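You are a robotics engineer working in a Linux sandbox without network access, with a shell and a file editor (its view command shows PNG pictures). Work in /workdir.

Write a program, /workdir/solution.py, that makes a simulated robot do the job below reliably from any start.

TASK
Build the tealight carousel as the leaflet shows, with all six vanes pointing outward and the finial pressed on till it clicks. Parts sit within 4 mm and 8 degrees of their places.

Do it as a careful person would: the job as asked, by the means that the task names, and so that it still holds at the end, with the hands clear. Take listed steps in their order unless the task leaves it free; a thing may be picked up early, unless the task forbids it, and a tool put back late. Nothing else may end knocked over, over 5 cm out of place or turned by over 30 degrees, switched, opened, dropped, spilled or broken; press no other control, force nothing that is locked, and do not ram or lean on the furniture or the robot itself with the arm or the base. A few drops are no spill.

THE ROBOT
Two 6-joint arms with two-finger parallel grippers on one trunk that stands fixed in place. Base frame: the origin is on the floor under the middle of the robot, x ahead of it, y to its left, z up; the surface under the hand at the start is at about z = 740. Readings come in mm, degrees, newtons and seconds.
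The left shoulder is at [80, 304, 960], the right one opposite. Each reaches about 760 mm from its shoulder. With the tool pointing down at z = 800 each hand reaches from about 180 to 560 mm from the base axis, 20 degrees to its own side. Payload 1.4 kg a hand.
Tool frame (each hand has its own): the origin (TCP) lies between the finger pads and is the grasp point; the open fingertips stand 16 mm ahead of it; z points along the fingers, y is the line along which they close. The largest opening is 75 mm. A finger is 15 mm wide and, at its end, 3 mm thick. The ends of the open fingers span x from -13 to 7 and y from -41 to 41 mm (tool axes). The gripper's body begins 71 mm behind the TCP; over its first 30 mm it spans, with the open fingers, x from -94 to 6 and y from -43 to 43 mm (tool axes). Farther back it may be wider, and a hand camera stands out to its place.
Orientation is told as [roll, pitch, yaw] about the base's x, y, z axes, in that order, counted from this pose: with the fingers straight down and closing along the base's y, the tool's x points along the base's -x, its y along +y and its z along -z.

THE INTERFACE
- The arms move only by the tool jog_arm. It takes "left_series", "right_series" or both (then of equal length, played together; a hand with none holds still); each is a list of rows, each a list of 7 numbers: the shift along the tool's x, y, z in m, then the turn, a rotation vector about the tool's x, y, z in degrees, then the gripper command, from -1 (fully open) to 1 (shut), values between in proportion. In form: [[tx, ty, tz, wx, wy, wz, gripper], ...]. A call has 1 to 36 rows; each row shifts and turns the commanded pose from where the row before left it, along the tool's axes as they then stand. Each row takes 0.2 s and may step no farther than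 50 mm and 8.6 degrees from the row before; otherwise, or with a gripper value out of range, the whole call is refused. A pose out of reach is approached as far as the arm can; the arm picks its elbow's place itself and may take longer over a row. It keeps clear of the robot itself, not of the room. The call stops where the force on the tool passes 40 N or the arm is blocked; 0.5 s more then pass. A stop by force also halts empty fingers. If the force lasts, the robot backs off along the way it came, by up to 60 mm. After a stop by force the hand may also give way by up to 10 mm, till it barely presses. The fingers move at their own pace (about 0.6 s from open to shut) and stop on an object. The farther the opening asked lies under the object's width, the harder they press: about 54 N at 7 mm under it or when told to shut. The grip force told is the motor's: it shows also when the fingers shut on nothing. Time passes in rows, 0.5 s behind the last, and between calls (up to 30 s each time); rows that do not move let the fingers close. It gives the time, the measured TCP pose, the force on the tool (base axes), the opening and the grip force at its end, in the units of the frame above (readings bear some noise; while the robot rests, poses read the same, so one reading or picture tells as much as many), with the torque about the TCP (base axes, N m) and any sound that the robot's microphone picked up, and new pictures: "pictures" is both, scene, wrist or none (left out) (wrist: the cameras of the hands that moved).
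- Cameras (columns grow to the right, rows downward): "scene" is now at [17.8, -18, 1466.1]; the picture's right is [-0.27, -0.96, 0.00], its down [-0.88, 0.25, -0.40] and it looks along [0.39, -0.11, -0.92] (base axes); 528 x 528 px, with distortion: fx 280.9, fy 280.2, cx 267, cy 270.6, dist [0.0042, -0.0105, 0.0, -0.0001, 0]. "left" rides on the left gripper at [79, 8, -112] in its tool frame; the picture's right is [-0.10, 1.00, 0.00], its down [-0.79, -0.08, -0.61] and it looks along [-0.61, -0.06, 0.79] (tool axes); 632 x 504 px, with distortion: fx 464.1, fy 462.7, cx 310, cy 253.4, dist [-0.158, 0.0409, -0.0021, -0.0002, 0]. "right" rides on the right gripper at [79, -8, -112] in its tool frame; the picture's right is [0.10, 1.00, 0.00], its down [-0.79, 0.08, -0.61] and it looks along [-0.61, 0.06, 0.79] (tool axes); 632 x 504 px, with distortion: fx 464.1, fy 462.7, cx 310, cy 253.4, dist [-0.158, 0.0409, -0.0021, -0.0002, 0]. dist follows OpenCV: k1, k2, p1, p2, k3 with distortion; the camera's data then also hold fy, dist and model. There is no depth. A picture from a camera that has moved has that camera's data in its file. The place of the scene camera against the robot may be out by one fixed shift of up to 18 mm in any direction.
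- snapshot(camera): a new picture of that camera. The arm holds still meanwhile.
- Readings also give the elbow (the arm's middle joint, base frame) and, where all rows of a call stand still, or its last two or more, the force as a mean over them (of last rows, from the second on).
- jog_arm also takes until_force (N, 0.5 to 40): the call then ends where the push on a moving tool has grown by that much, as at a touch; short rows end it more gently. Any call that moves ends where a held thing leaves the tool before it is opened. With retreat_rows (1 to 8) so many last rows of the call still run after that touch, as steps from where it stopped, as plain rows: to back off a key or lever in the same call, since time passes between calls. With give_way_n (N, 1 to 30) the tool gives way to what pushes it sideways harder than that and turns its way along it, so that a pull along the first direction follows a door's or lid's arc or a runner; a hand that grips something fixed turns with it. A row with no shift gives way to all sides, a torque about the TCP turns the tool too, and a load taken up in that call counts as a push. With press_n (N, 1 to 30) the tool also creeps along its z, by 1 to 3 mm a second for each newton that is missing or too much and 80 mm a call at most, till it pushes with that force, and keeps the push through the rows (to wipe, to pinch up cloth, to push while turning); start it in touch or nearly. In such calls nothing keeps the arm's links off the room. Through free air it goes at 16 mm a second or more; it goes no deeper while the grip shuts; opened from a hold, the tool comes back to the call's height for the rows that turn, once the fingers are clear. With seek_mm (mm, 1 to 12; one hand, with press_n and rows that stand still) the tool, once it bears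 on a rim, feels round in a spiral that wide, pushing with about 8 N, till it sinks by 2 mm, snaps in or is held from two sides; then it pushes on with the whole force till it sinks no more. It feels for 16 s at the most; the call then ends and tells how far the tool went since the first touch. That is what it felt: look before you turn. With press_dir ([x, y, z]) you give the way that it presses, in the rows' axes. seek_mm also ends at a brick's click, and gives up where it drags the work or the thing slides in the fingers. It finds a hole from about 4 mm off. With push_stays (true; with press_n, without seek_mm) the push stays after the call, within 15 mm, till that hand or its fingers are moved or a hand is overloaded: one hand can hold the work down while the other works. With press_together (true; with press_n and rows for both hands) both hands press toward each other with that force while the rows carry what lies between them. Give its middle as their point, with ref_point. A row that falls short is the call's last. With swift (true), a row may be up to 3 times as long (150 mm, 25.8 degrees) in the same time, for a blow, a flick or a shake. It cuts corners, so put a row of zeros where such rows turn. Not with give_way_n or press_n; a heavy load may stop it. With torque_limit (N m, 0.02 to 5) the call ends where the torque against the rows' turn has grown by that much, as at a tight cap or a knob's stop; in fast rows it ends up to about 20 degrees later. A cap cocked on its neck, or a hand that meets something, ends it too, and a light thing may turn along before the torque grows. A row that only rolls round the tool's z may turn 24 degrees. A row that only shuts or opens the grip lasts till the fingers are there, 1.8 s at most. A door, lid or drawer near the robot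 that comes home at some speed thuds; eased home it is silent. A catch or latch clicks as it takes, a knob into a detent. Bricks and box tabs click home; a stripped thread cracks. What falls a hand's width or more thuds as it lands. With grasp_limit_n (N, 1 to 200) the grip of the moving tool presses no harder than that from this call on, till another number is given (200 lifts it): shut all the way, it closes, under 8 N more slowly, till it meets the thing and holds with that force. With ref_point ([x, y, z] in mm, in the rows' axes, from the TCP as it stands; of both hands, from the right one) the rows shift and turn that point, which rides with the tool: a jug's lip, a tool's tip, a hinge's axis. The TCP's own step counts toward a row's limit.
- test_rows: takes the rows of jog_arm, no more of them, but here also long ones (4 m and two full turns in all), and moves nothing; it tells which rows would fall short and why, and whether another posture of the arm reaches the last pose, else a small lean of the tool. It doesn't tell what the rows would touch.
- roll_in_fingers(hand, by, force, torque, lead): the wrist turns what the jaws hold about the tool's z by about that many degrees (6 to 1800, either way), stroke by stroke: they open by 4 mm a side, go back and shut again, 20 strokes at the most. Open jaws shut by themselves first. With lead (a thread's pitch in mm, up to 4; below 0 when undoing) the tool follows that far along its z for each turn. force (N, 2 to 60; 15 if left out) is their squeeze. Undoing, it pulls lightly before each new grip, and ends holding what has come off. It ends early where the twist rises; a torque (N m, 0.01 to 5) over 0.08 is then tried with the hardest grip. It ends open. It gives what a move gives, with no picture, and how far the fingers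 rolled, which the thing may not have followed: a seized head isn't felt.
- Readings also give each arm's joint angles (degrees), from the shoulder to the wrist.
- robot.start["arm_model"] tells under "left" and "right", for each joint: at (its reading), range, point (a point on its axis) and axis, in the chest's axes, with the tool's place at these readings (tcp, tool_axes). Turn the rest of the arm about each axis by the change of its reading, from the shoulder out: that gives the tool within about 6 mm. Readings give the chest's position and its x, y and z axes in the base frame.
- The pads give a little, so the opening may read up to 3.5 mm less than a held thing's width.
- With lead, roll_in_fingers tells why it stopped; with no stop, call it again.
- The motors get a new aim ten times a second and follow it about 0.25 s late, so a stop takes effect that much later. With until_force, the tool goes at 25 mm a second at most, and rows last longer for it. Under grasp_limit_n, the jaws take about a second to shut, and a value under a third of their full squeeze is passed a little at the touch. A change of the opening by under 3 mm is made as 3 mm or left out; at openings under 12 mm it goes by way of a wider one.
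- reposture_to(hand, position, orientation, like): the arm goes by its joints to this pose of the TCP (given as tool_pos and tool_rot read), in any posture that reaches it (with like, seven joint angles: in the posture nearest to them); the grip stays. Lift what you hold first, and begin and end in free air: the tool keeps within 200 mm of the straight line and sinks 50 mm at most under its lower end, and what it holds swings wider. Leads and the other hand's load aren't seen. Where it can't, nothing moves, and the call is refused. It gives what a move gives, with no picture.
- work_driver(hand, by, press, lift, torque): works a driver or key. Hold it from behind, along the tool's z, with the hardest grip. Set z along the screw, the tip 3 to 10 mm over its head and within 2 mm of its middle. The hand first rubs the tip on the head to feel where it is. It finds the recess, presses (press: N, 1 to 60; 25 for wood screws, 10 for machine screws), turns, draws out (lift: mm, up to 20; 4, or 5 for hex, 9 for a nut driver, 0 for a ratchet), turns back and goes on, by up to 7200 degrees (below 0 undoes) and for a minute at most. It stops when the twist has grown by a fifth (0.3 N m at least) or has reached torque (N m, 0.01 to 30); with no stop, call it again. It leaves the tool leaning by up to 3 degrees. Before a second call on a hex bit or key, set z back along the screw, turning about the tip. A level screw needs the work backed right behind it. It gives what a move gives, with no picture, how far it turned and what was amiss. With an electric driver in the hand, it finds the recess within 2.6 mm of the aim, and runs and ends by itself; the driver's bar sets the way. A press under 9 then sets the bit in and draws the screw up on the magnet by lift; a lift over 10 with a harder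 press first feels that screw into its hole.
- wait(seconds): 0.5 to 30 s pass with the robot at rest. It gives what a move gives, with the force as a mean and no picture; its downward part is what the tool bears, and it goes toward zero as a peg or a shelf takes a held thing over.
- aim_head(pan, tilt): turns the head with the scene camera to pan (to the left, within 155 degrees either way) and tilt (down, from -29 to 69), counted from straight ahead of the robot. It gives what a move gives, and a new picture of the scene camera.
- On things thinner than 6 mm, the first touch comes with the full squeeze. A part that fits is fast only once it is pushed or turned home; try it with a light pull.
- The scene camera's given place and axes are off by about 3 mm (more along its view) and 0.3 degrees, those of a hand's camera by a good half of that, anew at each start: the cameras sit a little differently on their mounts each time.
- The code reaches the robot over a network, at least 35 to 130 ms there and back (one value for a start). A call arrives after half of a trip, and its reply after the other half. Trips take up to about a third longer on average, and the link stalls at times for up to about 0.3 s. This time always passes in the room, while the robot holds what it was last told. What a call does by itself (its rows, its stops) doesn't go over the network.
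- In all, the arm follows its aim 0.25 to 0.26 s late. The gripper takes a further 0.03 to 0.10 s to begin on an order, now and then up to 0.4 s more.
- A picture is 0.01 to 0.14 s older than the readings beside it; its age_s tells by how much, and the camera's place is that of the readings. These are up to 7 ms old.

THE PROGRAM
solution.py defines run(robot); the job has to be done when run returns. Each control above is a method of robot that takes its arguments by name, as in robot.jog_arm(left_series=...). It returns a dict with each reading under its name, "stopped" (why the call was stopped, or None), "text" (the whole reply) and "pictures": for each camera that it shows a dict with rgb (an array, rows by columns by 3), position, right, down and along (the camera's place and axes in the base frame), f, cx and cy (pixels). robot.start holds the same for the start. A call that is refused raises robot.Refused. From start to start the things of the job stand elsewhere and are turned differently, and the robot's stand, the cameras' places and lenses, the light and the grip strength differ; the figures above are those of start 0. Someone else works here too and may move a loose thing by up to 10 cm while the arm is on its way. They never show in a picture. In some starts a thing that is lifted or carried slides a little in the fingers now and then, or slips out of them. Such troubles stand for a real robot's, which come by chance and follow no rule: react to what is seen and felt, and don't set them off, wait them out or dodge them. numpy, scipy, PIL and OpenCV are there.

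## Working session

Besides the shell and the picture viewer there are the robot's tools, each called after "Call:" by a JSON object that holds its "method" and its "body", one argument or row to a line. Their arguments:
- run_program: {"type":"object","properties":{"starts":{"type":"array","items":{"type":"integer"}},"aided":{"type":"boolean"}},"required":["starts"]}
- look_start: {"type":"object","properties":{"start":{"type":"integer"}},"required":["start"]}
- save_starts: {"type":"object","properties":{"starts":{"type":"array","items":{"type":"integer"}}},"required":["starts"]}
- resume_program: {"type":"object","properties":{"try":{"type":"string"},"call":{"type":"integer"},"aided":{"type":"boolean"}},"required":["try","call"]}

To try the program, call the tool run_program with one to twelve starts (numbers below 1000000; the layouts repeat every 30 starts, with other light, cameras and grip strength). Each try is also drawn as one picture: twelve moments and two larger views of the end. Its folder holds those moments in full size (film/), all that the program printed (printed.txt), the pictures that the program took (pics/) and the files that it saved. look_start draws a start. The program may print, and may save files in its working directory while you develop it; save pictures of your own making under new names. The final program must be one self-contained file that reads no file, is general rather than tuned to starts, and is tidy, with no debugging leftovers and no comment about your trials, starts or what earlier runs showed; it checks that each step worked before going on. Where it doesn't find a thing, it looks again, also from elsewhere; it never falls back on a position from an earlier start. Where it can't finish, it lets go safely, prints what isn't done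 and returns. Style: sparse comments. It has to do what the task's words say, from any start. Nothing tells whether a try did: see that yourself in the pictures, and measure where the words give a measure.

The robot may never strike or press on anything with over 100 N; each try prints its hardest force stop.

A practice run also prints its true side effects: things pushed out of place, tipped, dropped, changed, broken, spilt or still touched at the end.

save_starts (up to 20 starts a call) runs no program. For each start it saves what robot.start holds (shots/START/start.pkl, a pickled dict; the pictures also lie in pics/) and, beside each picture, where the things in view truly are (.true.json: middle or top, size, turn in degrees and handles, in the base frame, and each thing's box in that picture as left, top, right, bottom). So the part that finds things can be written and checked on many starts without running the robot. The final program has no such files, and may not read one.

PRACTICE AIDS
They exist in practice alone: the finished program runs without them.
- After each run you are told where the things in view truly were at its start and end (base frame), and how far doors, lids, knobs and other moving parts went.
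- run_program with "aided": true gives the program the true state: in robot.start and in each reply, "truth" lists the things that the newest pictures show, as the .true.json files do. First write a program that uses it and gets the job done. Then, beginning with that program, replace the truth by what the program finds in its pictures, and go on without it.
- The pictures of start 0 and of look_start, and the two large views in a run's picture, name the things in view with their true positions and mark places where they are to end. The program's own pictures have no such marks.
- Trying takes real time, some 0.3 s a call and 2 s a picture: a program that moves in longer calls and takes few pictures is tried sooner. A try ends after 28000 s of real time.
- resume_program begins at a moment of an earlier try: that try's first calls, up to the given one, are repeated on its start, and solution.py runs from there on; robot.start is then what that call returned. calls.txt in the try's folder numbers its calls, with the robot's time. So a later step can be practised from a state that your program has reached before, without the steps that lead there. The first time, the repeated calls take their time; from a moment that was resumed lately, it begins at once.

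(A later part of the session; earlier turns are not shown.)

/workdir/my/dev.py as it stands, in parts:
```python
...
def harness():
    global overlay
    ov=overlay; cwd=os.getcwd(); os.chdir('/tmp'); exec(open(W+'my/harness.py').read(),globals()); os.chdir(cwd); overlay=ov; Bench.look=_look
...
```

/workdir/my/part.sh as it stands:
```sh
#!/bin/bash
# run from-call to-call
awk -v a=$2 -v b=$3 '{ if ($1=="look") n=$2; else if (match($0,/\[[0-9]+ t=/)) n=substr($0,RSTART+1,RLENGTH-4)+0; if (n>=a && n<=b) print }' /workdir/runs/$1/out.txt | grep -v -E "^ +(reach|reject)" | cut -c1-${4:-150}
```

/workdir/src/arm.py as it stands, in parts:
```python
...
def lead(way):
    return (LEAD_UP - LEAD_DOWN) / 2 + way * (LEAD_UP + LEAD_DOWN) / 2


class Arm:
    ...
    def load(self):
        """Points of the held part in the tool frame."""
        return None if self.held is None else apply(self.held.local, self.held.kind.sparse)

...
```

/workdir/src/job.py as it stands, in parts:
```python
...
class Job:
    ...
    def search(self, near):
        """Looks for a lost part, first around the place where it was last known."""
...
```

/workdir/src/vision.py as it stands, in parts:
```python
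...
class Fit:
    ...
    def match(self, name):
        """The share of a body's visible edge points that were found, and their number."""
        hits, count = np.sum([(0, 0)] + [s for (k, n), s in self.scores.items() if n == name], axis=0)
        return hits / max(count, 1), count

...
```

View /workdir/my/a.png

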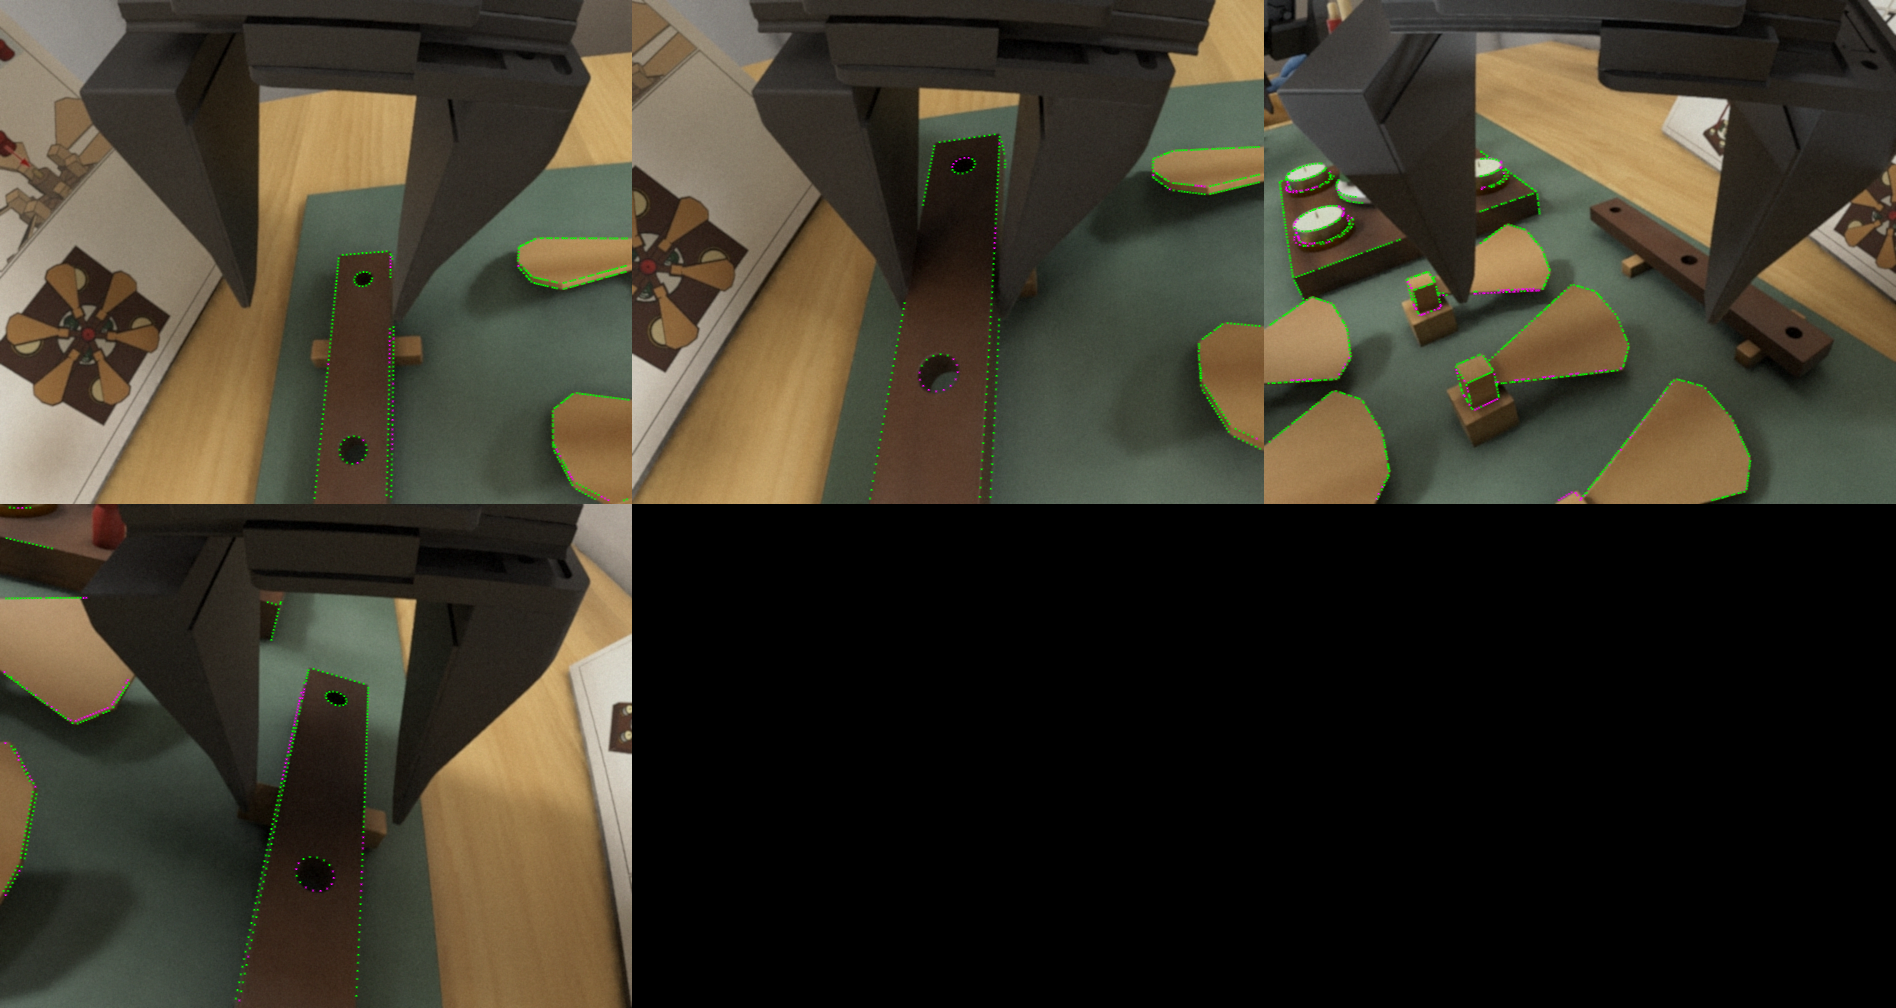

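```bash
cd /workdir && grep -l -E "left the (tool|fingers)" runs/*/out.txt runs/*/printed.txt 2>/dev/null; echo; for d in runs/*/; do n=$(grep -c "opening " $d/out.txt 2>/dev/null); [ -n "$n" ] && [ "$n" -gt 0 ] && echo -n "$(basename $d):$n "; done; echo; python - <<'EOF'
import re,glob
for f in sorted(glob.glob('/workdir/runs/*/out.txt')):
    L=open(f).read().split('\n'); kind=None; since=0
    for i,l in enumerate(L):
        if 'GRASP' in l: kind=l.split()[1]; since=0
        m=re.search(r'look (\d+).* held [\d.]+/\d+ \[([^\]]*)\]',l)
        if m:
            since+=1
            v=[float(x) for x in m.group(2).split()]
            if since<=2 and (max(map(abs,v[:3]))>3.5 or max(map(abs,v[3:]))>7): print(f.split('/')[-2],kind,since,m.group(1),v)
EOF
```

```text
runs/027_start20/out.txt
runs/027_start20/printed.txt

008_start0:1 008_start1:1 008_start2:1 012_start0:7 012_start1:3 014_start1:8 014_start2:8 017_start0:11 017_start19:8 017_start20:11 017_start9:6 018_start13:16 018_start39:8 018_start4:8 018_start49:12 018_start50:16 018_start7:11 023_start50:1 026_start7:7 027_start13:17 027_start19:8 027_start20:8 027_start24:18 
014_start2 vane 2 201 [-2.7, -0.1, 3.8, -0.5, -0.1, 1.0]
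017_start9 tealight 1 29 [1.3, -0.2, -3.6, -0.2, 0.2, 0.6]
018_start13 vane 2 638 [-5.4, -0.2, 7.0, -1.2, 0.1, 1.7]
018_start50 hub 2 348 [-3.5, -0.2, -5.4, -1.3, 0.9, -1.7]
026_start7 vane 2 524 [-2.7, 0.2, 3.6, 0.2, 0.1, 0.7]
027_start13 tealight 1 70 [2.5, -0.1, -3.7, -0.4, 1.0, 1.1]
027_start13 vane 1 629 [-1.4, 0.2, 2.6, 0.6, 9.1, -0.2]
027_start13 vane 2 633 [1.6, -0.4, -1.7, -0.7, -8.7, 0.6]
027_start24 tealight 1 100 [2.0, -0.2, -3.6, -0.5, 1.6, 1.1]
```

```bash
cd /workdir && awk '/STEP beam/{f=1} f' runs/027_start19/out.txt | grep -v -E "^ +reach" | head -75 | cut -c1-170
```

```text
STEP beam 274 real 515 cpu 113
 GRASP beam right 17.96 -88.0 [274 t=657]
  look 278 r 444/461 d=5.5mm,3.5° 0.4s
  look 280 r 389/416 d=1.2mm,0.2° 0.2s
  look 285 r 335/367 d=0.5mm,0.0° 0.2s
    opening 27.0 [0.97 0.71 1.13] 
  look 288 r 200/203 d=0.4mm,0.1° held 0.90/181 [-0.2  0.1  0.3  0.1 -0.2  0.6] 0.3s
  look 294 r 648/749 d=5.6mm,1.0° l 1362/1577 d=2.8mm,0.8° held 0.85/229 [-0.3  0.5  0.5  2.7 -0.4  0. ] 4.3s
    hover off [  1.46  -8.33 102.  ] tilt [0.05 0.74] yaw 0.6 2 
  look 298 r 614/733 d=1.0mm,0.3° l 1361/1584 d=0.3mm,0.1° held 0.79/317 [ 0.1  0.  -0.   0.1 -0.  -0. ] 0.7s
    poised 84.0 off [-0.7   1.18 89.27] tilt [-0.08  0.01] yaw -0.3 [ 0.36 -0.43 84.  ] 
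    tap [ 0.25 -0.3  -4.63] [1.6 0.6 0.3] 
  look 301 r 615/716 d=0.3mm,0.1° l 1363/1565 d=0.1mm,0.0° held 0.84/324 [ 0.   0.  -0.1  0.1  0.1  0. ] 0.9s
    seen 84.0 off [ 0.4  -0.59 79.05] tilt [-0.07 -0.  ] yaw -0.3 [ 0.38 -0.48 84.  ] 
    sink [ 0.21 -0.57 68.49] [2.  0.  0.2] 
    sink [-0.29 -1.19 60.96] [3.6 1.3 0.9] 
    sink [-0.79 -1.08 56.66] [1.4 1.4 0.7] 
  look 306 r 622/728 d=0.4mm,0.1° l 1343/1555 d=0.2mm,0.1° held 0.85/335 [ 0.2 -0.  -0.   0.1 -0.1  0. ] 0.9s
  look 311 r 702/816 d=0.5mm,0.1° l 1357/1553 d=0.2mm,0.0° held 0.85/338 [ 0.1 -0.   0.  -0.1 -0.1 -0.1] 0.9s
    poised 38.5 off [-0.13  0.59 44.88] tilt [-0.02  0.03] yaw -0.3 [-0.12 -0.12 38.5 ] 
    tap [-8.16 -3.64  0.07] [ 1.8 -0.6  0.4] 
  look 314 r 707/822 d=0.4mm,0.1° l 1322/1537 d=0.1mm,0.1° held 0.85/317 [-0.1  0.1 -0.1  0.   0.1  0.1] 1.0s
    seen 38.5 off [-8.53 -3.9  38.4 ] tilt [1.71 0.57] yaw 0.2 [-7.66 -3.59 38.5 ] 
  look 319 r 672/785 d=0.5mm,0.1° l 1356/1548 d=0.2mm,0.1° held 0.82/316 [ 0.1 -0.   0.1  0.  -0.1 -0.1] 1.0s
    poised 38.5 off [-7.9  -3.59 46.49] tilt [0.23 0.08] yaw -0.3 [-5.31 -1.47 38.5 ] 
    tap [-4.66 -1.71 -0.01] [-0.3 -0.3  0.3] 
  look 322 r 705/827 d=0.3mm,0.1° l 1338/1541 d=0.1mm,0.0° held 0.83/313 [-0.1 -0.   0.  -0.   0.  -0. ] 1.0s
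    seen 38.5 off [-10.14  -3.5   38.72] tilt [1.17 0.5 ] yaw -0.0 [-7.97 -1.59 38.5 ] 
  look 327 r 657/764 d=0.6mm,0.1° l 1349/1557 d=0.2mm,0.0° held 0.82/329 [-0.  -0.   0.1  0.  -0.1 -0.1] 0.9s
    poised 38.5 off [-7.08 -1.46 43.89] tilt [-0.08  0.08] yaw -0.1 [-4.9   0.02 38.5 ] 
    tap [-1.28 -0.42  0.05] [ 0.6 -0.2  0.6] 
  look 330 r 690/794 d=0.4mm,0.1° l 1366/1569 d=0.2mm,0.1° held 0.83/327 [-0.1 -0.   0.1 -0.1 -0.  -0. ] 0.9s
    seen 38.5 off [-6.04 -0.91 38.63] tilt [0.35 0.1 ] yaw -0.0 [-4.01 -0.31 38.5 ] 
  look 334 r 671/776 d=0.5mm,0.1° l 1357/1554 d=0.1mm,0.1° held 0.81/325 [-0.   0.   0.2  0.  -0.1 -0. ] 0.9s
    poised 38.5 off [-4.31 -0.52 44.88] tilt [0.08 0.12] yaw 0.2 [-2.19 -0.27 38.5 ] 
    tap [-3.62 -1.13  0.13] [-2.6 -1.6 -0.9] 
  look 337 r 699/811 d=0.4mm,0.1° l 1360/1552 d=0.1mm,0.0° held 0.78/322 [-0.  0. -0. -0. -0.  0.] 1.0s
    seen 38.5 off [-6.78 -1.25 38.8 ] tilt [0.86 0.56] yaw -0.0 [-4.68 -1.27 38.5 ] 
  look 341 r 656/774 d=0.1mm,0.0° l 1374/1555 d=0.1mm,0.1° held 0.81/324 [-0.   0.  -0.   0.1 -0.   0. ] 0.8s
    poised 38.5 off [-5.   -1.16 45.43] tilt [0.08 0.05] yaw 0.2 [-2.77 -0.15 38.5 ] 
    tap [-6.02 -3.83  0.19] [0.2 0.2 0.7] 
  look 344 r 703/827 d=0.5mm,0.0° l 1358/1558 d=0.1mm,0.0° held 0.75/318 [-0.  0.  0.  0. -0.  0.] 0.9s
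    seen 38.5 off [-8.64 -4.02 38.93] tilt [1.4  0.52] yaw -0.0 [-7.45 -2.55 38.5 ] 
  look 349 r 658/778 d=0.3mm,0.1° l 1354/1560 d=0.1mm,0.1° held 0.81/324 [ 0.1  0.1 -0.3  0.2  0.2  0.1] 0.9s
    poised 38.5 off [-7.56 -2.86 46.43] tilt [0.49 0.02] yaw -0.2 [-4.34 -1.32 38.5 ] 
    tap [-4.67 -1.48  0.3 ] [2.  0.8 0.7] 
  look 352 r 687/808 d=0.3mm,0.0° l 1359/1552 d=0.1mm,0.1° held 0.77/315 [-0.1  0.   0.1  0.1 -0.1  0. ] 0.9s
    seen 38.5 off [-9.02 -2.52 38.92] tilt [0.88 0.38] yaw 0.0 [-6.99 -1.79 38.5 ] 
  look 357 r 649/770 d=0.7mm,0.1° l 1348/1561 d=0.3mm,0.1° held 0.79/325 [ 0.2  0.  -0.1  0.2  0.   0. ] 1.0s
    poised 38.5 off [-7.02 -1.37 45.31] tilt [0.27 0.23] yaw -0.0 [-5.06 -0.61 38.5 ] 
    tap [-6.67 -3.01  0.23] [2.6 0.7 1.3] 
  look 360 r 716/839 d=0.3mm,0.2° l 1351/1568 d=0.1mm,0.0° held 0.81/305 [-0.   0.1 -0.1  0.2  0.1  0.1] 0.9s
    seen 38.5 off [-12.08  -4.26  38.93] tilt [1.71 0.79] yaw 0.2 [-8.95 -3.21 38.5 ] 
  look 365 r 668/774 d=0.5mm,0.1° l 1339/1552 d=0.2mm,0.1° held 0.81/319 [-0.1 -0.   0.1  0.2 -0.1 -0. ] 0.9s
    poised 38.5 off [-8.83 -3.41 42.6 ] tilt [ 0.31 -0.05] yaw -0.2 [-5.58 -2.   38.5 ] 
    tap [-4.61 -1.89 -0.1 ] [-2.9 -1.5 -0.7] 
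  look 368 r 678/810 d=0.3mm,0.1° l 1351/1565 d=0.1mm,0.0° held 0.78/314 [-0.1  0.   0.2  0.1 -0.2  0. ] 0.9s
    seen 38.5 off [-9.58 -3.9  38.89] tilt [1.34 0.62] yaw 0.2 [-7.43 -1.77 38.5 ] 
  look 371 r 715/825 d=0.7mm,0.2° l 1317/1544 d=0.2mm,0.0° held 0.80/323 [-0.1  0.   0.   0.1 -0.  -0. ] 0.9s
    poised 38.5 off [-7.11 -2.59 44.84] tilt [ 0.05 -0.33] yaw 0.2 [-6.85 -1.46 38.5 ] 
    tap [-2.11 -0.81  0.08] [0.3 0.8 0.3] 
  look 374 r 667/791 d=0.5mm,0.1° l 1320/1546 d=0.1mm,0.0° held 0.79/315 [ 0.   0.  -0.   0.1  0.   0. ] 0.9s
    seen 38.5 off [-9.99 -1.67 38.86] tilt [0.67 0.34] yaw -0.3 [-6.99 -1.53 38.5 ] 
  look 378 r 713/825 d=0.2mm,0.1° l 1334/1557 d=0.1mm,0.1° held 0.80/327 [ 0.   0.   0.1  0.1 -0.1 -0. ] 0.9s
    poised 38.5 off [-7.22 -1.04 43.83] tilt [ 0.29 -0.02] yaw -0.2 [-5.88 -0.24 38.5 ] 
    tap [-2.34 -1.58  0.44] [ 1.4 -0.5  0.2] 
  look 381 r 717/834 d=0.1mm,0.0° l 1329/1557 d=0.1mm,0.1° held 0.81/320 [-0.  0.  0.  0. -0. -0.] 0.9s
    seen 38.5 off [-7.95 -2.29 38.98] tilt [0.61 0.18] yaw -0.0 [-6.97 -0.79 38.5 ] 
  look 384 r 717/832 d=0.2mm,0.1° l 1339/1553 d=0.1mm,0.0° held 0.83/331 [ 0.   0.  -0.1  0.1  0.1  0. ] 0.9s
    poised 38.5 off [-7.13 -1.21 43.22] tilt [-0.12 -0.02] yaw -0.1 [-4.59 -0.5  38.5 ] 
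    tap [-0.89 -0.44 -0.06] [-0.4 -0.5  1.1] 
  look 387 r 745/854 d=0.3mm,0.1° l 1350/1544 d=0.1mm,0.0° held 0.81/328 [-0.1  0.   0.   0.  -0.  -0. ] 0.9s
    seen 38.5 off [-4.95 -0.49 38.67] tilt [0.43 0.11] yaw 0.3 [-2.95 -0.02 38.5 ] 
 TROUBLE the beam doesn't go in [387 t=937]
  look 393 r 549/656 d=0.2mm,0.2° l 1374/1587 d=0.1mm,0.0° held 0.82/231 [ 0.2  0.3 -0.3  1.7  0.   0.5] 2.6s
```

```bash
cd /workdir && cat > my/gates.py <<'EOF'
import re,sys,glob,collections
import numpy as np
nums=lambda s:[float(x) for x in s.split()]
stat=collections.defaultdict(list)
for f in [g for a in sys.argv[1:] for g in sorted(glob.glob(f'/workdir/runs/{a}*/out.txt'))]:
    kind=None; reaches=[]; row=[]
    for l in open(f):
        if 'GRASP' in l: kind=l.split()[1]
        m=re.match(r'\s+reach \[(.*)\]',l)
        if m: reaches.append(nums(m.group(1)))
        m=re.match(r'\s+poised ([\d.]+) off \[(.*?)\].*\[(.*?)\]\s*$',l)
        if m: gate=float(m.group(1)); poised=np.subtract(nums(m.group(2)),nums(m.group(3))); rs=reaches; reaches=[]
        if 'opening' in l: reaches=[]
        m=re.match(r'\s+seen ([\d.]+) off \[(.*?)\].*\[(.*?)\]\s*$',l)
        if m:
            seen=np.subtract(nums(m.group(2)),nums(m.group(3)))
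            stat[kind,gate].append((f.split('/')[-2][4:].replace('start',''),len(rs),np.hypot(*poised[:2]),seen[2]<-1.6,np.hypot(*seen[:2])))
for k,v in stat.items():
    print(k,f'{sum(x[3] for x in v)}/{len(v)}',' '.join(f"{x[0]}:{x[1]}r{x[2]:.1f}{'+' if x[3] else '-'}{x[4]:.1f}" for x in v) if len(v)<45 or 1 else '')
EOF
python my/gates.py 027 026
```

```text
('tealight', 6.2) 16/19 13:3r1.9-2.3 13:3r0.7+0.5 13:3r3.5-1.5 13:3r0.8+0.2 13:2r1.5+0.6 13:3r0.4+0.3 19:3r0.7+0.5 19:3r2.8+0.4 19:2r1.3+0.8 19:2r1.9+0.4 20:2r0.6+0.5 20:2r0.5+0.7 20:1r0.8+1.1 20:3r1.1+0.9 24:2r0.8+0.7 24:3r2.3-1.0 24:2r1.4+0.5 24:2r0.9+0.4 24:2r1.0+0.8
('turntable', 14.0) 4/11 13:3r2.2-4.0 13:3r0.6+0.5 19:2r1.1-1.8 19:3r1.1-1.7 19:2r0.8-2.5 19:3r1.9-1.1 19:1r0.1-1.0 19:1r1.1+0.4 20:2r0.8+0.8 24:2r1.6-4.0 24:1r1.3+0.4
('post', 14.0) 8/17 13:3r1.3-2.3 13:3r0.5+1.1 13:2r0.8-3.3 13:3r2.1-4.1 13:3r1.6-2.0 13:2r2.0-2.6 13:3r1.2-3.5 13:1r0.7+0.7 19:2r1.7+0.5 19:2r1.2-1.7 19:2r1.2+0.4 20:2r1.2+0.1 20:2r1.7+0.5 24:2r1.2-1.8 24:2r0.4-0.3 24:1r0.7+0.3 24:2r0.9+0.1
('beam', 84.0) 4/6 13:3r1.7+1.1 13:3r0.7+0.8 19:2r1.9+0.1 19:3r1.2-8.8 19:3r3.3-3.8 24:2r0.7+0.4
('beam', 38.5) 2/27 13:2r1.7-1.5 13:1r2.9-3.2 13:2r2.6-2.0 13:1r2.5-2.9 13:3r2.7-1.9 13:3r3.1-1.8 13:1r2.4-3.0 13:1r3.1-2.4 13:3r2.5-2.4 13:1r2.4-3.5 13:3r2.6-3.0 13:3r3.3-3.4 13:1r1.5+1.1 19:3r0.7-0.9 19:3r3.3-2.9 19:3r2.6-2.1 19:2r2.1-2.1 19:2r2.4-1.9 19:3r3.6-2.2 19:3r2.1-3.3 19:3r3.5-3.0 19:1r1.2-3.0 19:2r1.6-1.8 19:1r2.6-2.1 24:2r0.3-2.4 24:3r2.1-1.3 24:1r2.4+0.6
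('beam', 14.0) 2/4 13:1r0.5-1.1 13:3r0.4+1.0 24:1r0.6-1.6 24:1r1.9+0.8
('hub', 45.5) 2/2 13:3r1.1+0.5 24:3r2.0+0.4
('vane', 15.6) 18/36 13:2r0.8+0.5 13:2r0.9+0.2 13:3r0.5+0.2 13:2r1.5-0.9 13:1r0.5+0.6 13:2r1.9+0.3 13:3r1.5+0.3 24:3r1.2+0.4 24:2r1.0+0.1 24:3r0.5+0.3 24:3r1.1+0.6 24:2r1.7-0.6 24:1r0.6-0.2 24:1r0.8-1.2 24:1r0.4-1.2 24:1r1.2-1.3 24:1r1.1-0.4 24:1r0.3+0.3 24:2r0.9-0.7 24:1r0.3-0.5 24:1r0.4-1.0 24:1r1.0-0.5 24:1r0.1-1.1 24:1r0.2-0.9 24:1r1.4-0.8 24:1r1.4-0.3 24:1r0.7-0.8 24:1r0.8-0.9 24:2r1.4+0.4 7:3r0.1-1.9 7:1r3.5+0.3 7:2r0.7+0.5 7:2r1.8+0.2 7:2r1.1+0.4 7:2r0.7+0.3 7:2r1.2+0.5
('finial', 10.9) 2/3 13:1r0.8-2.0 13:2r0.2+1.1 24:3r0.8+0.5
('finial', 12.0) 1/4 7:3r2.4-0.6 7:2r2.2-0.9 7:1r4.6-1.5 7:2r2.7+1.2
```

```bash
cd /workdir && my/part.sh 027_start24 572 596 190 | grep -v "sink"; echo; my/part.sh 027_start13 300 336 120 | head -30
```

```text
  look 574 r 958/1171 d=0.3mm,0.1° l 1760/1984 d=0.1mm,0.0° held 0.85/180 [-0.  -0.  -0.1  0.   0.1  0. ] 2.1s
    seen 15.6 off [ 0.11  0.24 12.02] tilt [ 0.12 -0.15] yaw -0.4 [ 0.   0.  15.6] 
  look 577 r 1062/1324 d=0.2mm,0.1° l 1741/1953 d=0.1mm,0.0° held 0.82/135 [-0.   0.  -0.1 -0.   0.   0. ] 5.5s
    sunk off [-0.19 -0.17  0.04] tilt [0.25 0.05] yaw -0.2 
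 STEER [-0.21 -0.54  0.  ] -61.33 off [-0.19 -0.17  0.04] tilt [0.25 0.05] yaw -0.2 beam [ 518. -179.] -90.0 hub [ 517. -179.] 41.0 turn [ 517. -179.] -93.0 
  look 581 r 922/1224 d=1.8mm,1.6° l 1718/1999 d=0.2mm,0.0° held 0.73/135 [ 0.2 -0.   0.1 -0.1 -0.2 -0. ] vane9:0.52/314 2.0s
 STEER [-0.62 -0.28  0.  ] -3.78 off [ 0.24 -0.25  5.34] tilt [ 0.48 -1.14] yaw -3.7 beam [ 518. -179.] -90.0 hub [ 517. -179.] -16.0 turn [ 517. -178.] -94.0 
  look 584 r 963/1214 d=0.3mm,0.0° l 1759/2005 d=0.2mm,0.0° held 0.80/135 [-0.  -0.  -0.  -0.1 -0.   0.1] 2.0s
 STEER [-1.31 -0.81  0.  ] -0.33 off [ 0.21 -0.28  5.55] tilt [ 0.37 -1.16] yaw -3.9 beam [ 518. -179.] -90.0 hub [ 518. -178.] -20.0 turn [ 518. -178.] -94.0 
  look 588 r 976/1205 d=0.4mm,0.2° l 1877/2127 d=0.1mm,0.0° 7.5s
 END off [ 0.28 -0.19  3.76] tilt [ 4.2  -2.15] yaw -0.3 (np.float64(0.7427536231884058), np.int64(276)) beam [ 518. -179.] -90.0 hub [ 518. -179.] -20.0 turn [ 517. -178.] -94.0 [588 t=1449
  look 590 l 1765/2018 d=2.7mm,0.9° 0.9s
 AGAIN ['vane'] 1 -260.18 
 GRASP vane right 40.0 -20.89 [592 t=1465]
  look 595 r 514/622 d=1.5mm,0.9° 1.2s

  look 302 r 985/1044 d=0.2mm,0.1° l 1458/1617 d=0.1mm,0.0° held 0.89/328 [ 0.  0. -0.  0. -0. -0.] 0.9s
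    seen 14 off [-0.38  0.55 11.44] tilt [ 0.13 -0.1 ] yaw -29.9 [ 0.  0. 14.] 
    sink [0.07 0.09 0.84] [-1.2 -1.6 -0.1] 
  look 305 r 1017/1075 d=0.3mm,0.1° l 1424/1592 d=0.1mm,0.1° held 0.90/305 [ 0.1 -0.  -0.   0.  -0.   0. ] 0.9s
    sunk off [-0.15  0.46  0.78] tilt [ 0.1  -0.06] yaw -29.9 
  look 309 r 1275/1373 d=0.7mm,0.1° l 1598/1813 d=0.1mm,0.0° 1.0s
 END off [-0.15  0.3   0.13] tilt [0.12 0.15] yaw -30.0 (np.float64(0.8738532110091743), np.int64(436)) beam [ 637. -464
STEP beam 309 real 587 cpu 129
 GRASP beam right 25.0 89.3 [309 t=769]
  look 312 r 458/535 d=7.9mm,3.1° base0:0.49/76 0.5s
  look 314 r 323/382 d=0.5mm,0.5° 0.2s
  look 319 r 304/386 d=1.6mm,0.3° 0.2s
  look 324 r 281/358 d=0.9mm,0.2° vane12:0.56/62 0.2s
  look 329 r 282/390 d=0.9mm,0.1° 0.2s
  look 334 r 258/389 d=0.6mm,0.1° vane12:0.34/83 0.1s
 TROUBLE the hand doesn't get to the beam [334 t=856]
 GRASP beam right 25.0 87.05 [336 t=863]
```

```bash
cd /workdir && my/part.sh 027_start24 608 700 150 | grep -E "GRASP|hover|seen|TROUBLE|END|tap|look (6[23]|69)" | head -60
```

```text
 END off [ 0.43 -0.13 -0.06] tilt [2.7  0.33] yaw -0.1 (np.float64(0.8672199170124482), np.int64(241)) beam [ 518. -179.] -90.0 hub [ 517. -178.] -20.
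 GRASP vane right 40.0 -1.03 [610 t=1496]
  look 621 r 320/321 d=0.6mm,0.0° held 0.86/105 [ 1.  -0.1 -0.9  0.1 -0.2 -0.1] 0.3s
  look 625 r 715/898 d=2.6mm,1.0° l 1807/2085 d=5.0mm,1.4° held 0.82/249 [-0.8  0.   0.7  0.   0.3  0.1] 6.7s
    hover off [-1.36  2.94 45.88] tilt [0.27 0.9 ] yaw 0.4 2 
  look 629 r 933/1215 d=0.8mm,0.2° l 1725/2023 d=0.3mm,0.1° held 0.83/223 [-0.2  0.   0.4 -0.1 -0.   0.2] 1.3s
    tap [ 0.91 -0.27  1.99] [2.3 1.2 1.1] 
  look 632 r 970/1255 d=0.3mm,0.1° l 1729/2023 d=0.1mm,0.0° held 0.78/205 [-0.  -0.   0.  -0.  -0.   0.1] 6.2s
    seen 15.6 off [ 0.72  0.04 17.9 ] tilt [-0.32  0.6 ] yaw 0.1 [ 0.   0.  15.6] 
  look 635 r 920/1190 d=0.3mm,0.1° l 1754/2024 d=0.2mm,0.1° held 0.82/224 [-0.1  0.   0.1 -0.   0.1  0. ] 2.3s
    tap [ 0.11 -0.23  0.62] [-0.7 -0.4 -0.8] 
  look 638 r 1013/1290 d=0.5mm,0.0° l 1756/2017 d=0.1mm,0.0° held 0.79/208 [ 0.1 -0.  -0.1 -0.1 -0.   0. ] 2.3s
    seen 15.6 off [-0.22 -0.5  16.66] tilt [-0.51  0.47] yaw -0.1 [ 0.   0.  15.6] 
    tap [0.98 0.21 0.36] [-2.5 -0.4 -1.2] 
    seen 15.6 off [ 0.94 -0.27 16.47] tilt [-0.38  0.43] yaw 0.1 [ 0.   0.  15.6] 
    tap [-0.68 -0.32 -1.84] [ 1.  -0.2  0.2] 
    seen 15.6 off [-0.43 -0.27 14.08] tilt [-0.39  0.47] yaw 0.0 [ 0.   0.  15.6] 
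    tap [-0.21  0.75  0.7 ] [-1.3  0.3 -1.4] 
    seen 15.6 off [-1.06  0.33 16.8 ] tilt [-0.5   0.36] yaw 0.1 [ 0.   0.  15.6] 
    tap [ 0.01 -0.08  0.81] [ 3.3 -0.2  1.1] 
    seen 15.6 off [ 0.1  -0.94 16.52] tilt [-0.37  0.28] yaw 0.1 [ 0.   0.  15.6] 
    tap [-0.76 -0.63  1.33] [-0.8 -0.7 -0.1] 
    seen 15.6 off [-0.75  0.38 17.26] tilt [-0.29  0.59] yaw -0.2 [ 0.   0.  15.6] 
    tap [-0.38 -0.05 -1.32] [-2.1  0.9 -0.8] 
    seen 15.6 off [-0.34  0.02 14.6 ] tilt [-0.41  0.4 ] yaw 0.2 [ 0.   0.  15.6] 
    tap [-0.24 -0.95  0.36] [-0.3 -1.5  0.6] 
    seen 15.6 off [ 0.3  -0.72 16.56] tilt [-0.38  0.32] yaw 0.0 [ 0.   0.  15.6] 
    tap [ 0.24 -0.01 -1.3 ] [1.3 0.2 0.3] 
    seen 15.6 off [-0.03  0.91 14.71] tilt [-0.44  0.15] yaw 0.1 [ 0.   0.  15.6] 
 TROUBLE the vane doesn't go in [686 t=1690]
  look 690 r 605/780 d=0.6mm,0.1° l 1775/2074 d=0.1mm,0.0° held 0.87/237 [ 0.   0.  -0.   0.   0.1  0. ] 1.0s
    hover off [ 1.36  0.42 50.08] tilt [-1.14  0.59] yaw 0.0 2 
  look 694 r 961/1206 d=1.1mm,0.2° l 1722/2002 d=0.3mm,0.1° held 0.85/234 [-0.1 -0.   0.1  0.  -0.  -0. ] 1.2s
    tap [-0.24  0.21 -3.82] [ 0.  -0.1 -0.6] 
  look 697 r 1089/1327 d=0.3mm,0.1° l 1721/2006 d=0.1mm,0.1° held 0.84/189 [ 0.  -0.  -0.1 -0.1 -0.   0.1] 2.0s
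    seen 15.6 off [-0.33  0.28 11.65] tilt [-0.   -0.08] yaw 0.1 [ 0.   0.  15.6] 
```

```bash
cd /workdir && cat my/dev.py | head -40; cat > my/jerr.py <<'EOF'
exec(open('/workdir/my/dev.py').read()); harness()
import glob
run=sys.argv[1]; a,b=int(sys.argv[2]),int(sys.argv[3]); side=int(sys.argv[4]) if len(sys.argv)>4 else 1
for n in range(a,b+1):
    f=W+f'runs/{run}/look_{n}.pkl'
    if os.path.exists(f):
        d=pickle.load(open(f,'rb'))['arms'][side]
        print(n,'q',d['q'].round(1),'err',(d['q']-(d['aim']-lead(0))).round(2),'z',d['read'][2,3].round(1))
EOF
python my/jerr.py 027_start24 625 660; python my/jerr.py 027_start24 690 697
```

```text
import sys,pickle,json,glob,os,time
W='/workdir/'
for f in ['kin','vision','shapes','arm','bench','paths','job']:
    if os.path.exists(W+f'src/{f}.py'): exec(open(W+f'src/{f}.py').read())
np.set_printoptions(precision=2,suppress=True,linewidth=200)
def loadpic(path):
    d=json.load(open(path[:-4]+'.json')); d['rgb']=cv2.imread(path)[:,:,::-1].copy(); return Picture(d)
def overlay(fit,view,scale=2,crop=None,flip=False,gain=1.0,names=None):
    pic=view[0]
    im=np.clip(pic.rgb[:,:,::-1].astype(float)*gain,0,255).astype(np.uint8)
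    if crop is None: crop=(0,0,pic.width,pic.height)
    x0,y0,x1,y1=[int(c) for c in crop]; x0=max(x0,0); y0=max(y0,0)
    im=cv2.resize(im[y0:y1,x0:x1],None,fx=scale,fy=scale,interpolation=cv2.INTER_CUBIC)
    for n in (fit.shapes if names is None else names):
        p=fit.samples(view,n)
        if not len(p): continue
        uv,nr,_=fit.imaged(view,n,p); off,w=pic.find_edges(uv,nr,p[:,6:],1.5)
        for (u,v),o,ww in zip(uv,off,w):
            col=(0,255,0) if abs(o)<0.8 and ww>0.25 else (255,0,255)
            cv2.circle(im,(int(((u-x0+0.5)*scale-0.5)*16),int(((v-y0+0.5)*scale-0.5)*16)),12 if scale>1.5 else 6,col,-1,cv2.LINE_AA,4)
    return im[::-1,::-1].copy() if flip else im
def tile(ims,cols):
    h=max(i.shape[0] for i in ims); w=max(i.shape[1] for i in ims)
    S=np.zeros((h*((len(ims)+cols-1)//cols),w*cols,3),np.uint8)
    for k,i in enumerate(ims): S[k//cols*h:k//cols*h+i.shape[0],k%cols*w:k%cols*w+i.shape[1]]=i
    return S
def crop(path,box,scale,gain=1,flip=True):
    im=cv2.imread(path)[box[1]:box[3],box[0]:box[2]]
    im=np.clip(255*(im/255.)**(1/gain),0,255).astype(np.uint8)
    im=cv2.resize(im,None,fx=scale,fy=scale,interpolation=cv2.INTER_CUBIC)
    return im[::-1,::-1].copy() if flip else im
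def fit_dims(make,dims,fits,name_pred,keys=None,rounds=4,reach=2.5,verbose=True):
    """joint fit of shape dimensions; fits: list of Fit; bodies whose name passes name_pred use make(dims)"""
    dims=dict(dims); keys=keys or list(dims)
    for rnd in range(rounds):
        base=make(dims); vars_=[make({**dims,k:dims[k]+0.02}) for k in keys]
        HH=np.eye(len(keys))*0.05; gg=np.zeros(len(keys))
        for f in fits:
            for n in f.shapes:
                if name_pred(n): f.shapes[n]=base
625 q [ 12.5  27.4  65.1  50.9  71.5 -25.8] err [ 0.06  0.03 -0.18  0.21  0.06 -0.06] z 1028.9
629 q [ 11.9  27.5  70.6  45.5  70.6 -25.6] err [-0.01  0.08 -0.13  0.08 -0.04 -0.1 ] z 1004.5
632 q [ 12.   27.   72.5  43.6  70.8 -25.3] err [ 0.07 -0.33 -0.51  0.24  0.14 -0.09] z 1000.8
635 q [ 11.9  27.5  70.4  45.6  70.5 -25.2] err [ 0.    0.01 -0.03  0.02  0.01 -0.01] z 1005.4
638 q [ 11.9  26.8  73.1  43.1  70.7 -25.2] err [ 0.02 -0.56  0.15 -0.2   0.1  -0.07] z 999.4
641 q [ 11.8  27.4  70.8  45.3  70.3 -25.2] err [-0.01 -0.01  0.03 -0.02 -0.02 -0.01] z 1004.1
644 q [ 12.   27.1  72.6  43.3  70.7 -25.1] err [ 0.13 -0.32 -0.19 -0.02  0.17 -0.  ] z 999.2
647 q [ 12.   27.6  70.5  45.5  70.5 -24.8] err [ 0.    0.01 -0.02  0.01 -0.    0.02] z 1004.8
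650 q [ 12.   26.7  73.8  42.6  70.7 -25.2] err [ 0.01 -0.55  0.6  -0.45  0.19 -0.15] z 996.8
653 q [ 11.9  27.5  70.6  45.5  70.6 -25.2] err [-0.    0.01 -0.01  0.01  0.   -0.01] z 1004.5
656 q [ 12.   26.7  73.1  43.4  70.7 -25.3] err [ 0.08 -0.55  0.04  0.07  0.02 -0.16] z 999.5
659 q [ 12.   27.7  70.3  45.8  70.8 -25. ] err [ 0.    0.   -0.    0.    0.02  0.01] z 1004.0
690 q [ 12.1  27.7  64.3  50.7  70.9 -25.2] err [ 0.09 -1.05  0.22 -0.27 -0.03  0.09] z 1032.6
694 q [ 11.9  27.7  70.1  45.9  70.7 -25.2] err [-0.02 -0.05  0.04 -0.06 -0.05  0.01] z 1004.9
697 q [ 12.1  27.5  72.7  43.7  70.7 -25.3] err [-0.07 -0.11  0.29 -0.22 -0.18  0.11] z 994.8
```

```bash
cd /workdir && cat > my/slides.py <<'EOF'
import re,glob,sys,numpy as np
for f in sorted(g for a in sys.argv[1:] for g in glob.glob(f'/workdir/runs/{a}*/out.txt')):
    L=open(f).read().split('\n'); kind=None; since=0; out=[]; n=0
    for i,l in enumerate(L):
        if 'GRASP' in l: kind=l.split()[1]; since=0; lean=np.radians(float(l.split()[3])); n+=1
        m=re.search(r'look (\d+).* held [\d.]+/\d+ \[([^\]]*)\]',l)
        if m:
            since+=1
            v=-np.array([float(x) for x in m.group(2).split()])
            down=v[0]*0.79+v[2]*0.61   # across the line of sight
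            if since>=2 and (abs(down)>1.6 or np.abs(v[3:]).max()>4): out.append(f'{n}{kind}#{since}@{m.group(1)}:{down:.1f}/{v[3:][np.abs(v[3:]).argmax()]:.0f}°')
        if 'not where' in l and 'TROUBLE' in l: out.append('MOVED:'+l.split()[2])
        if 'TROUBLE' in l and 'left the' in l: out.append('OUT:'+kind)
    if n>1: print(f.split('/')[-2],n,*out)
EOF
python my/slides.py 0
```

```text
012_start0 7
012_start1 3
014_start1 8
014_start2 8 7vane#2@237:-0.4/5°
017_start0 12 MOVED:tealight
017_start19 8 MOVED:base 8beam#58@452:1.0/-7° 8beam#60@458:1.2/5° 8beam#61@461:1.6/4° 8beam#62@464:3.0/1°
017_start20 11 8beam#22@322:-0.3/-5°
017_start9 7 5turntable#3@167:-9.5/-4° MOVED:post
018_start13 16 11vane#2@413:0.3/4° 13vane#3@485:0.1/4° MOVED:hub MOVED:hub MOVED:hub MOVED:hub 16vane#5@651:0.6/5° MOVED:hub MOVED:hub MOVED:hub
018_start39 8 8beam#8@269:-2.2/8°
018_start4 10 MOVED:tealight 10beam#11@345:-1.4/12° 10beam#12@350:0.3/4°
018_start49 12
018_start50 20 12hub#2@348:6.1/2° MOVED:hub MOVED:hub MOVED:hub MOVED:finial MOVED:turntable
018_start7 18 MOVED:tealight
026_start7 7
027_start13 18 5turntable#2@177:2.7/2° 13vane#2@633:-0.2/9°
027_start19 8 8beam#29@398:0.5/-5°
027_start20 13 OUT:beam
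027_start24 19 MOVED:tealight
```

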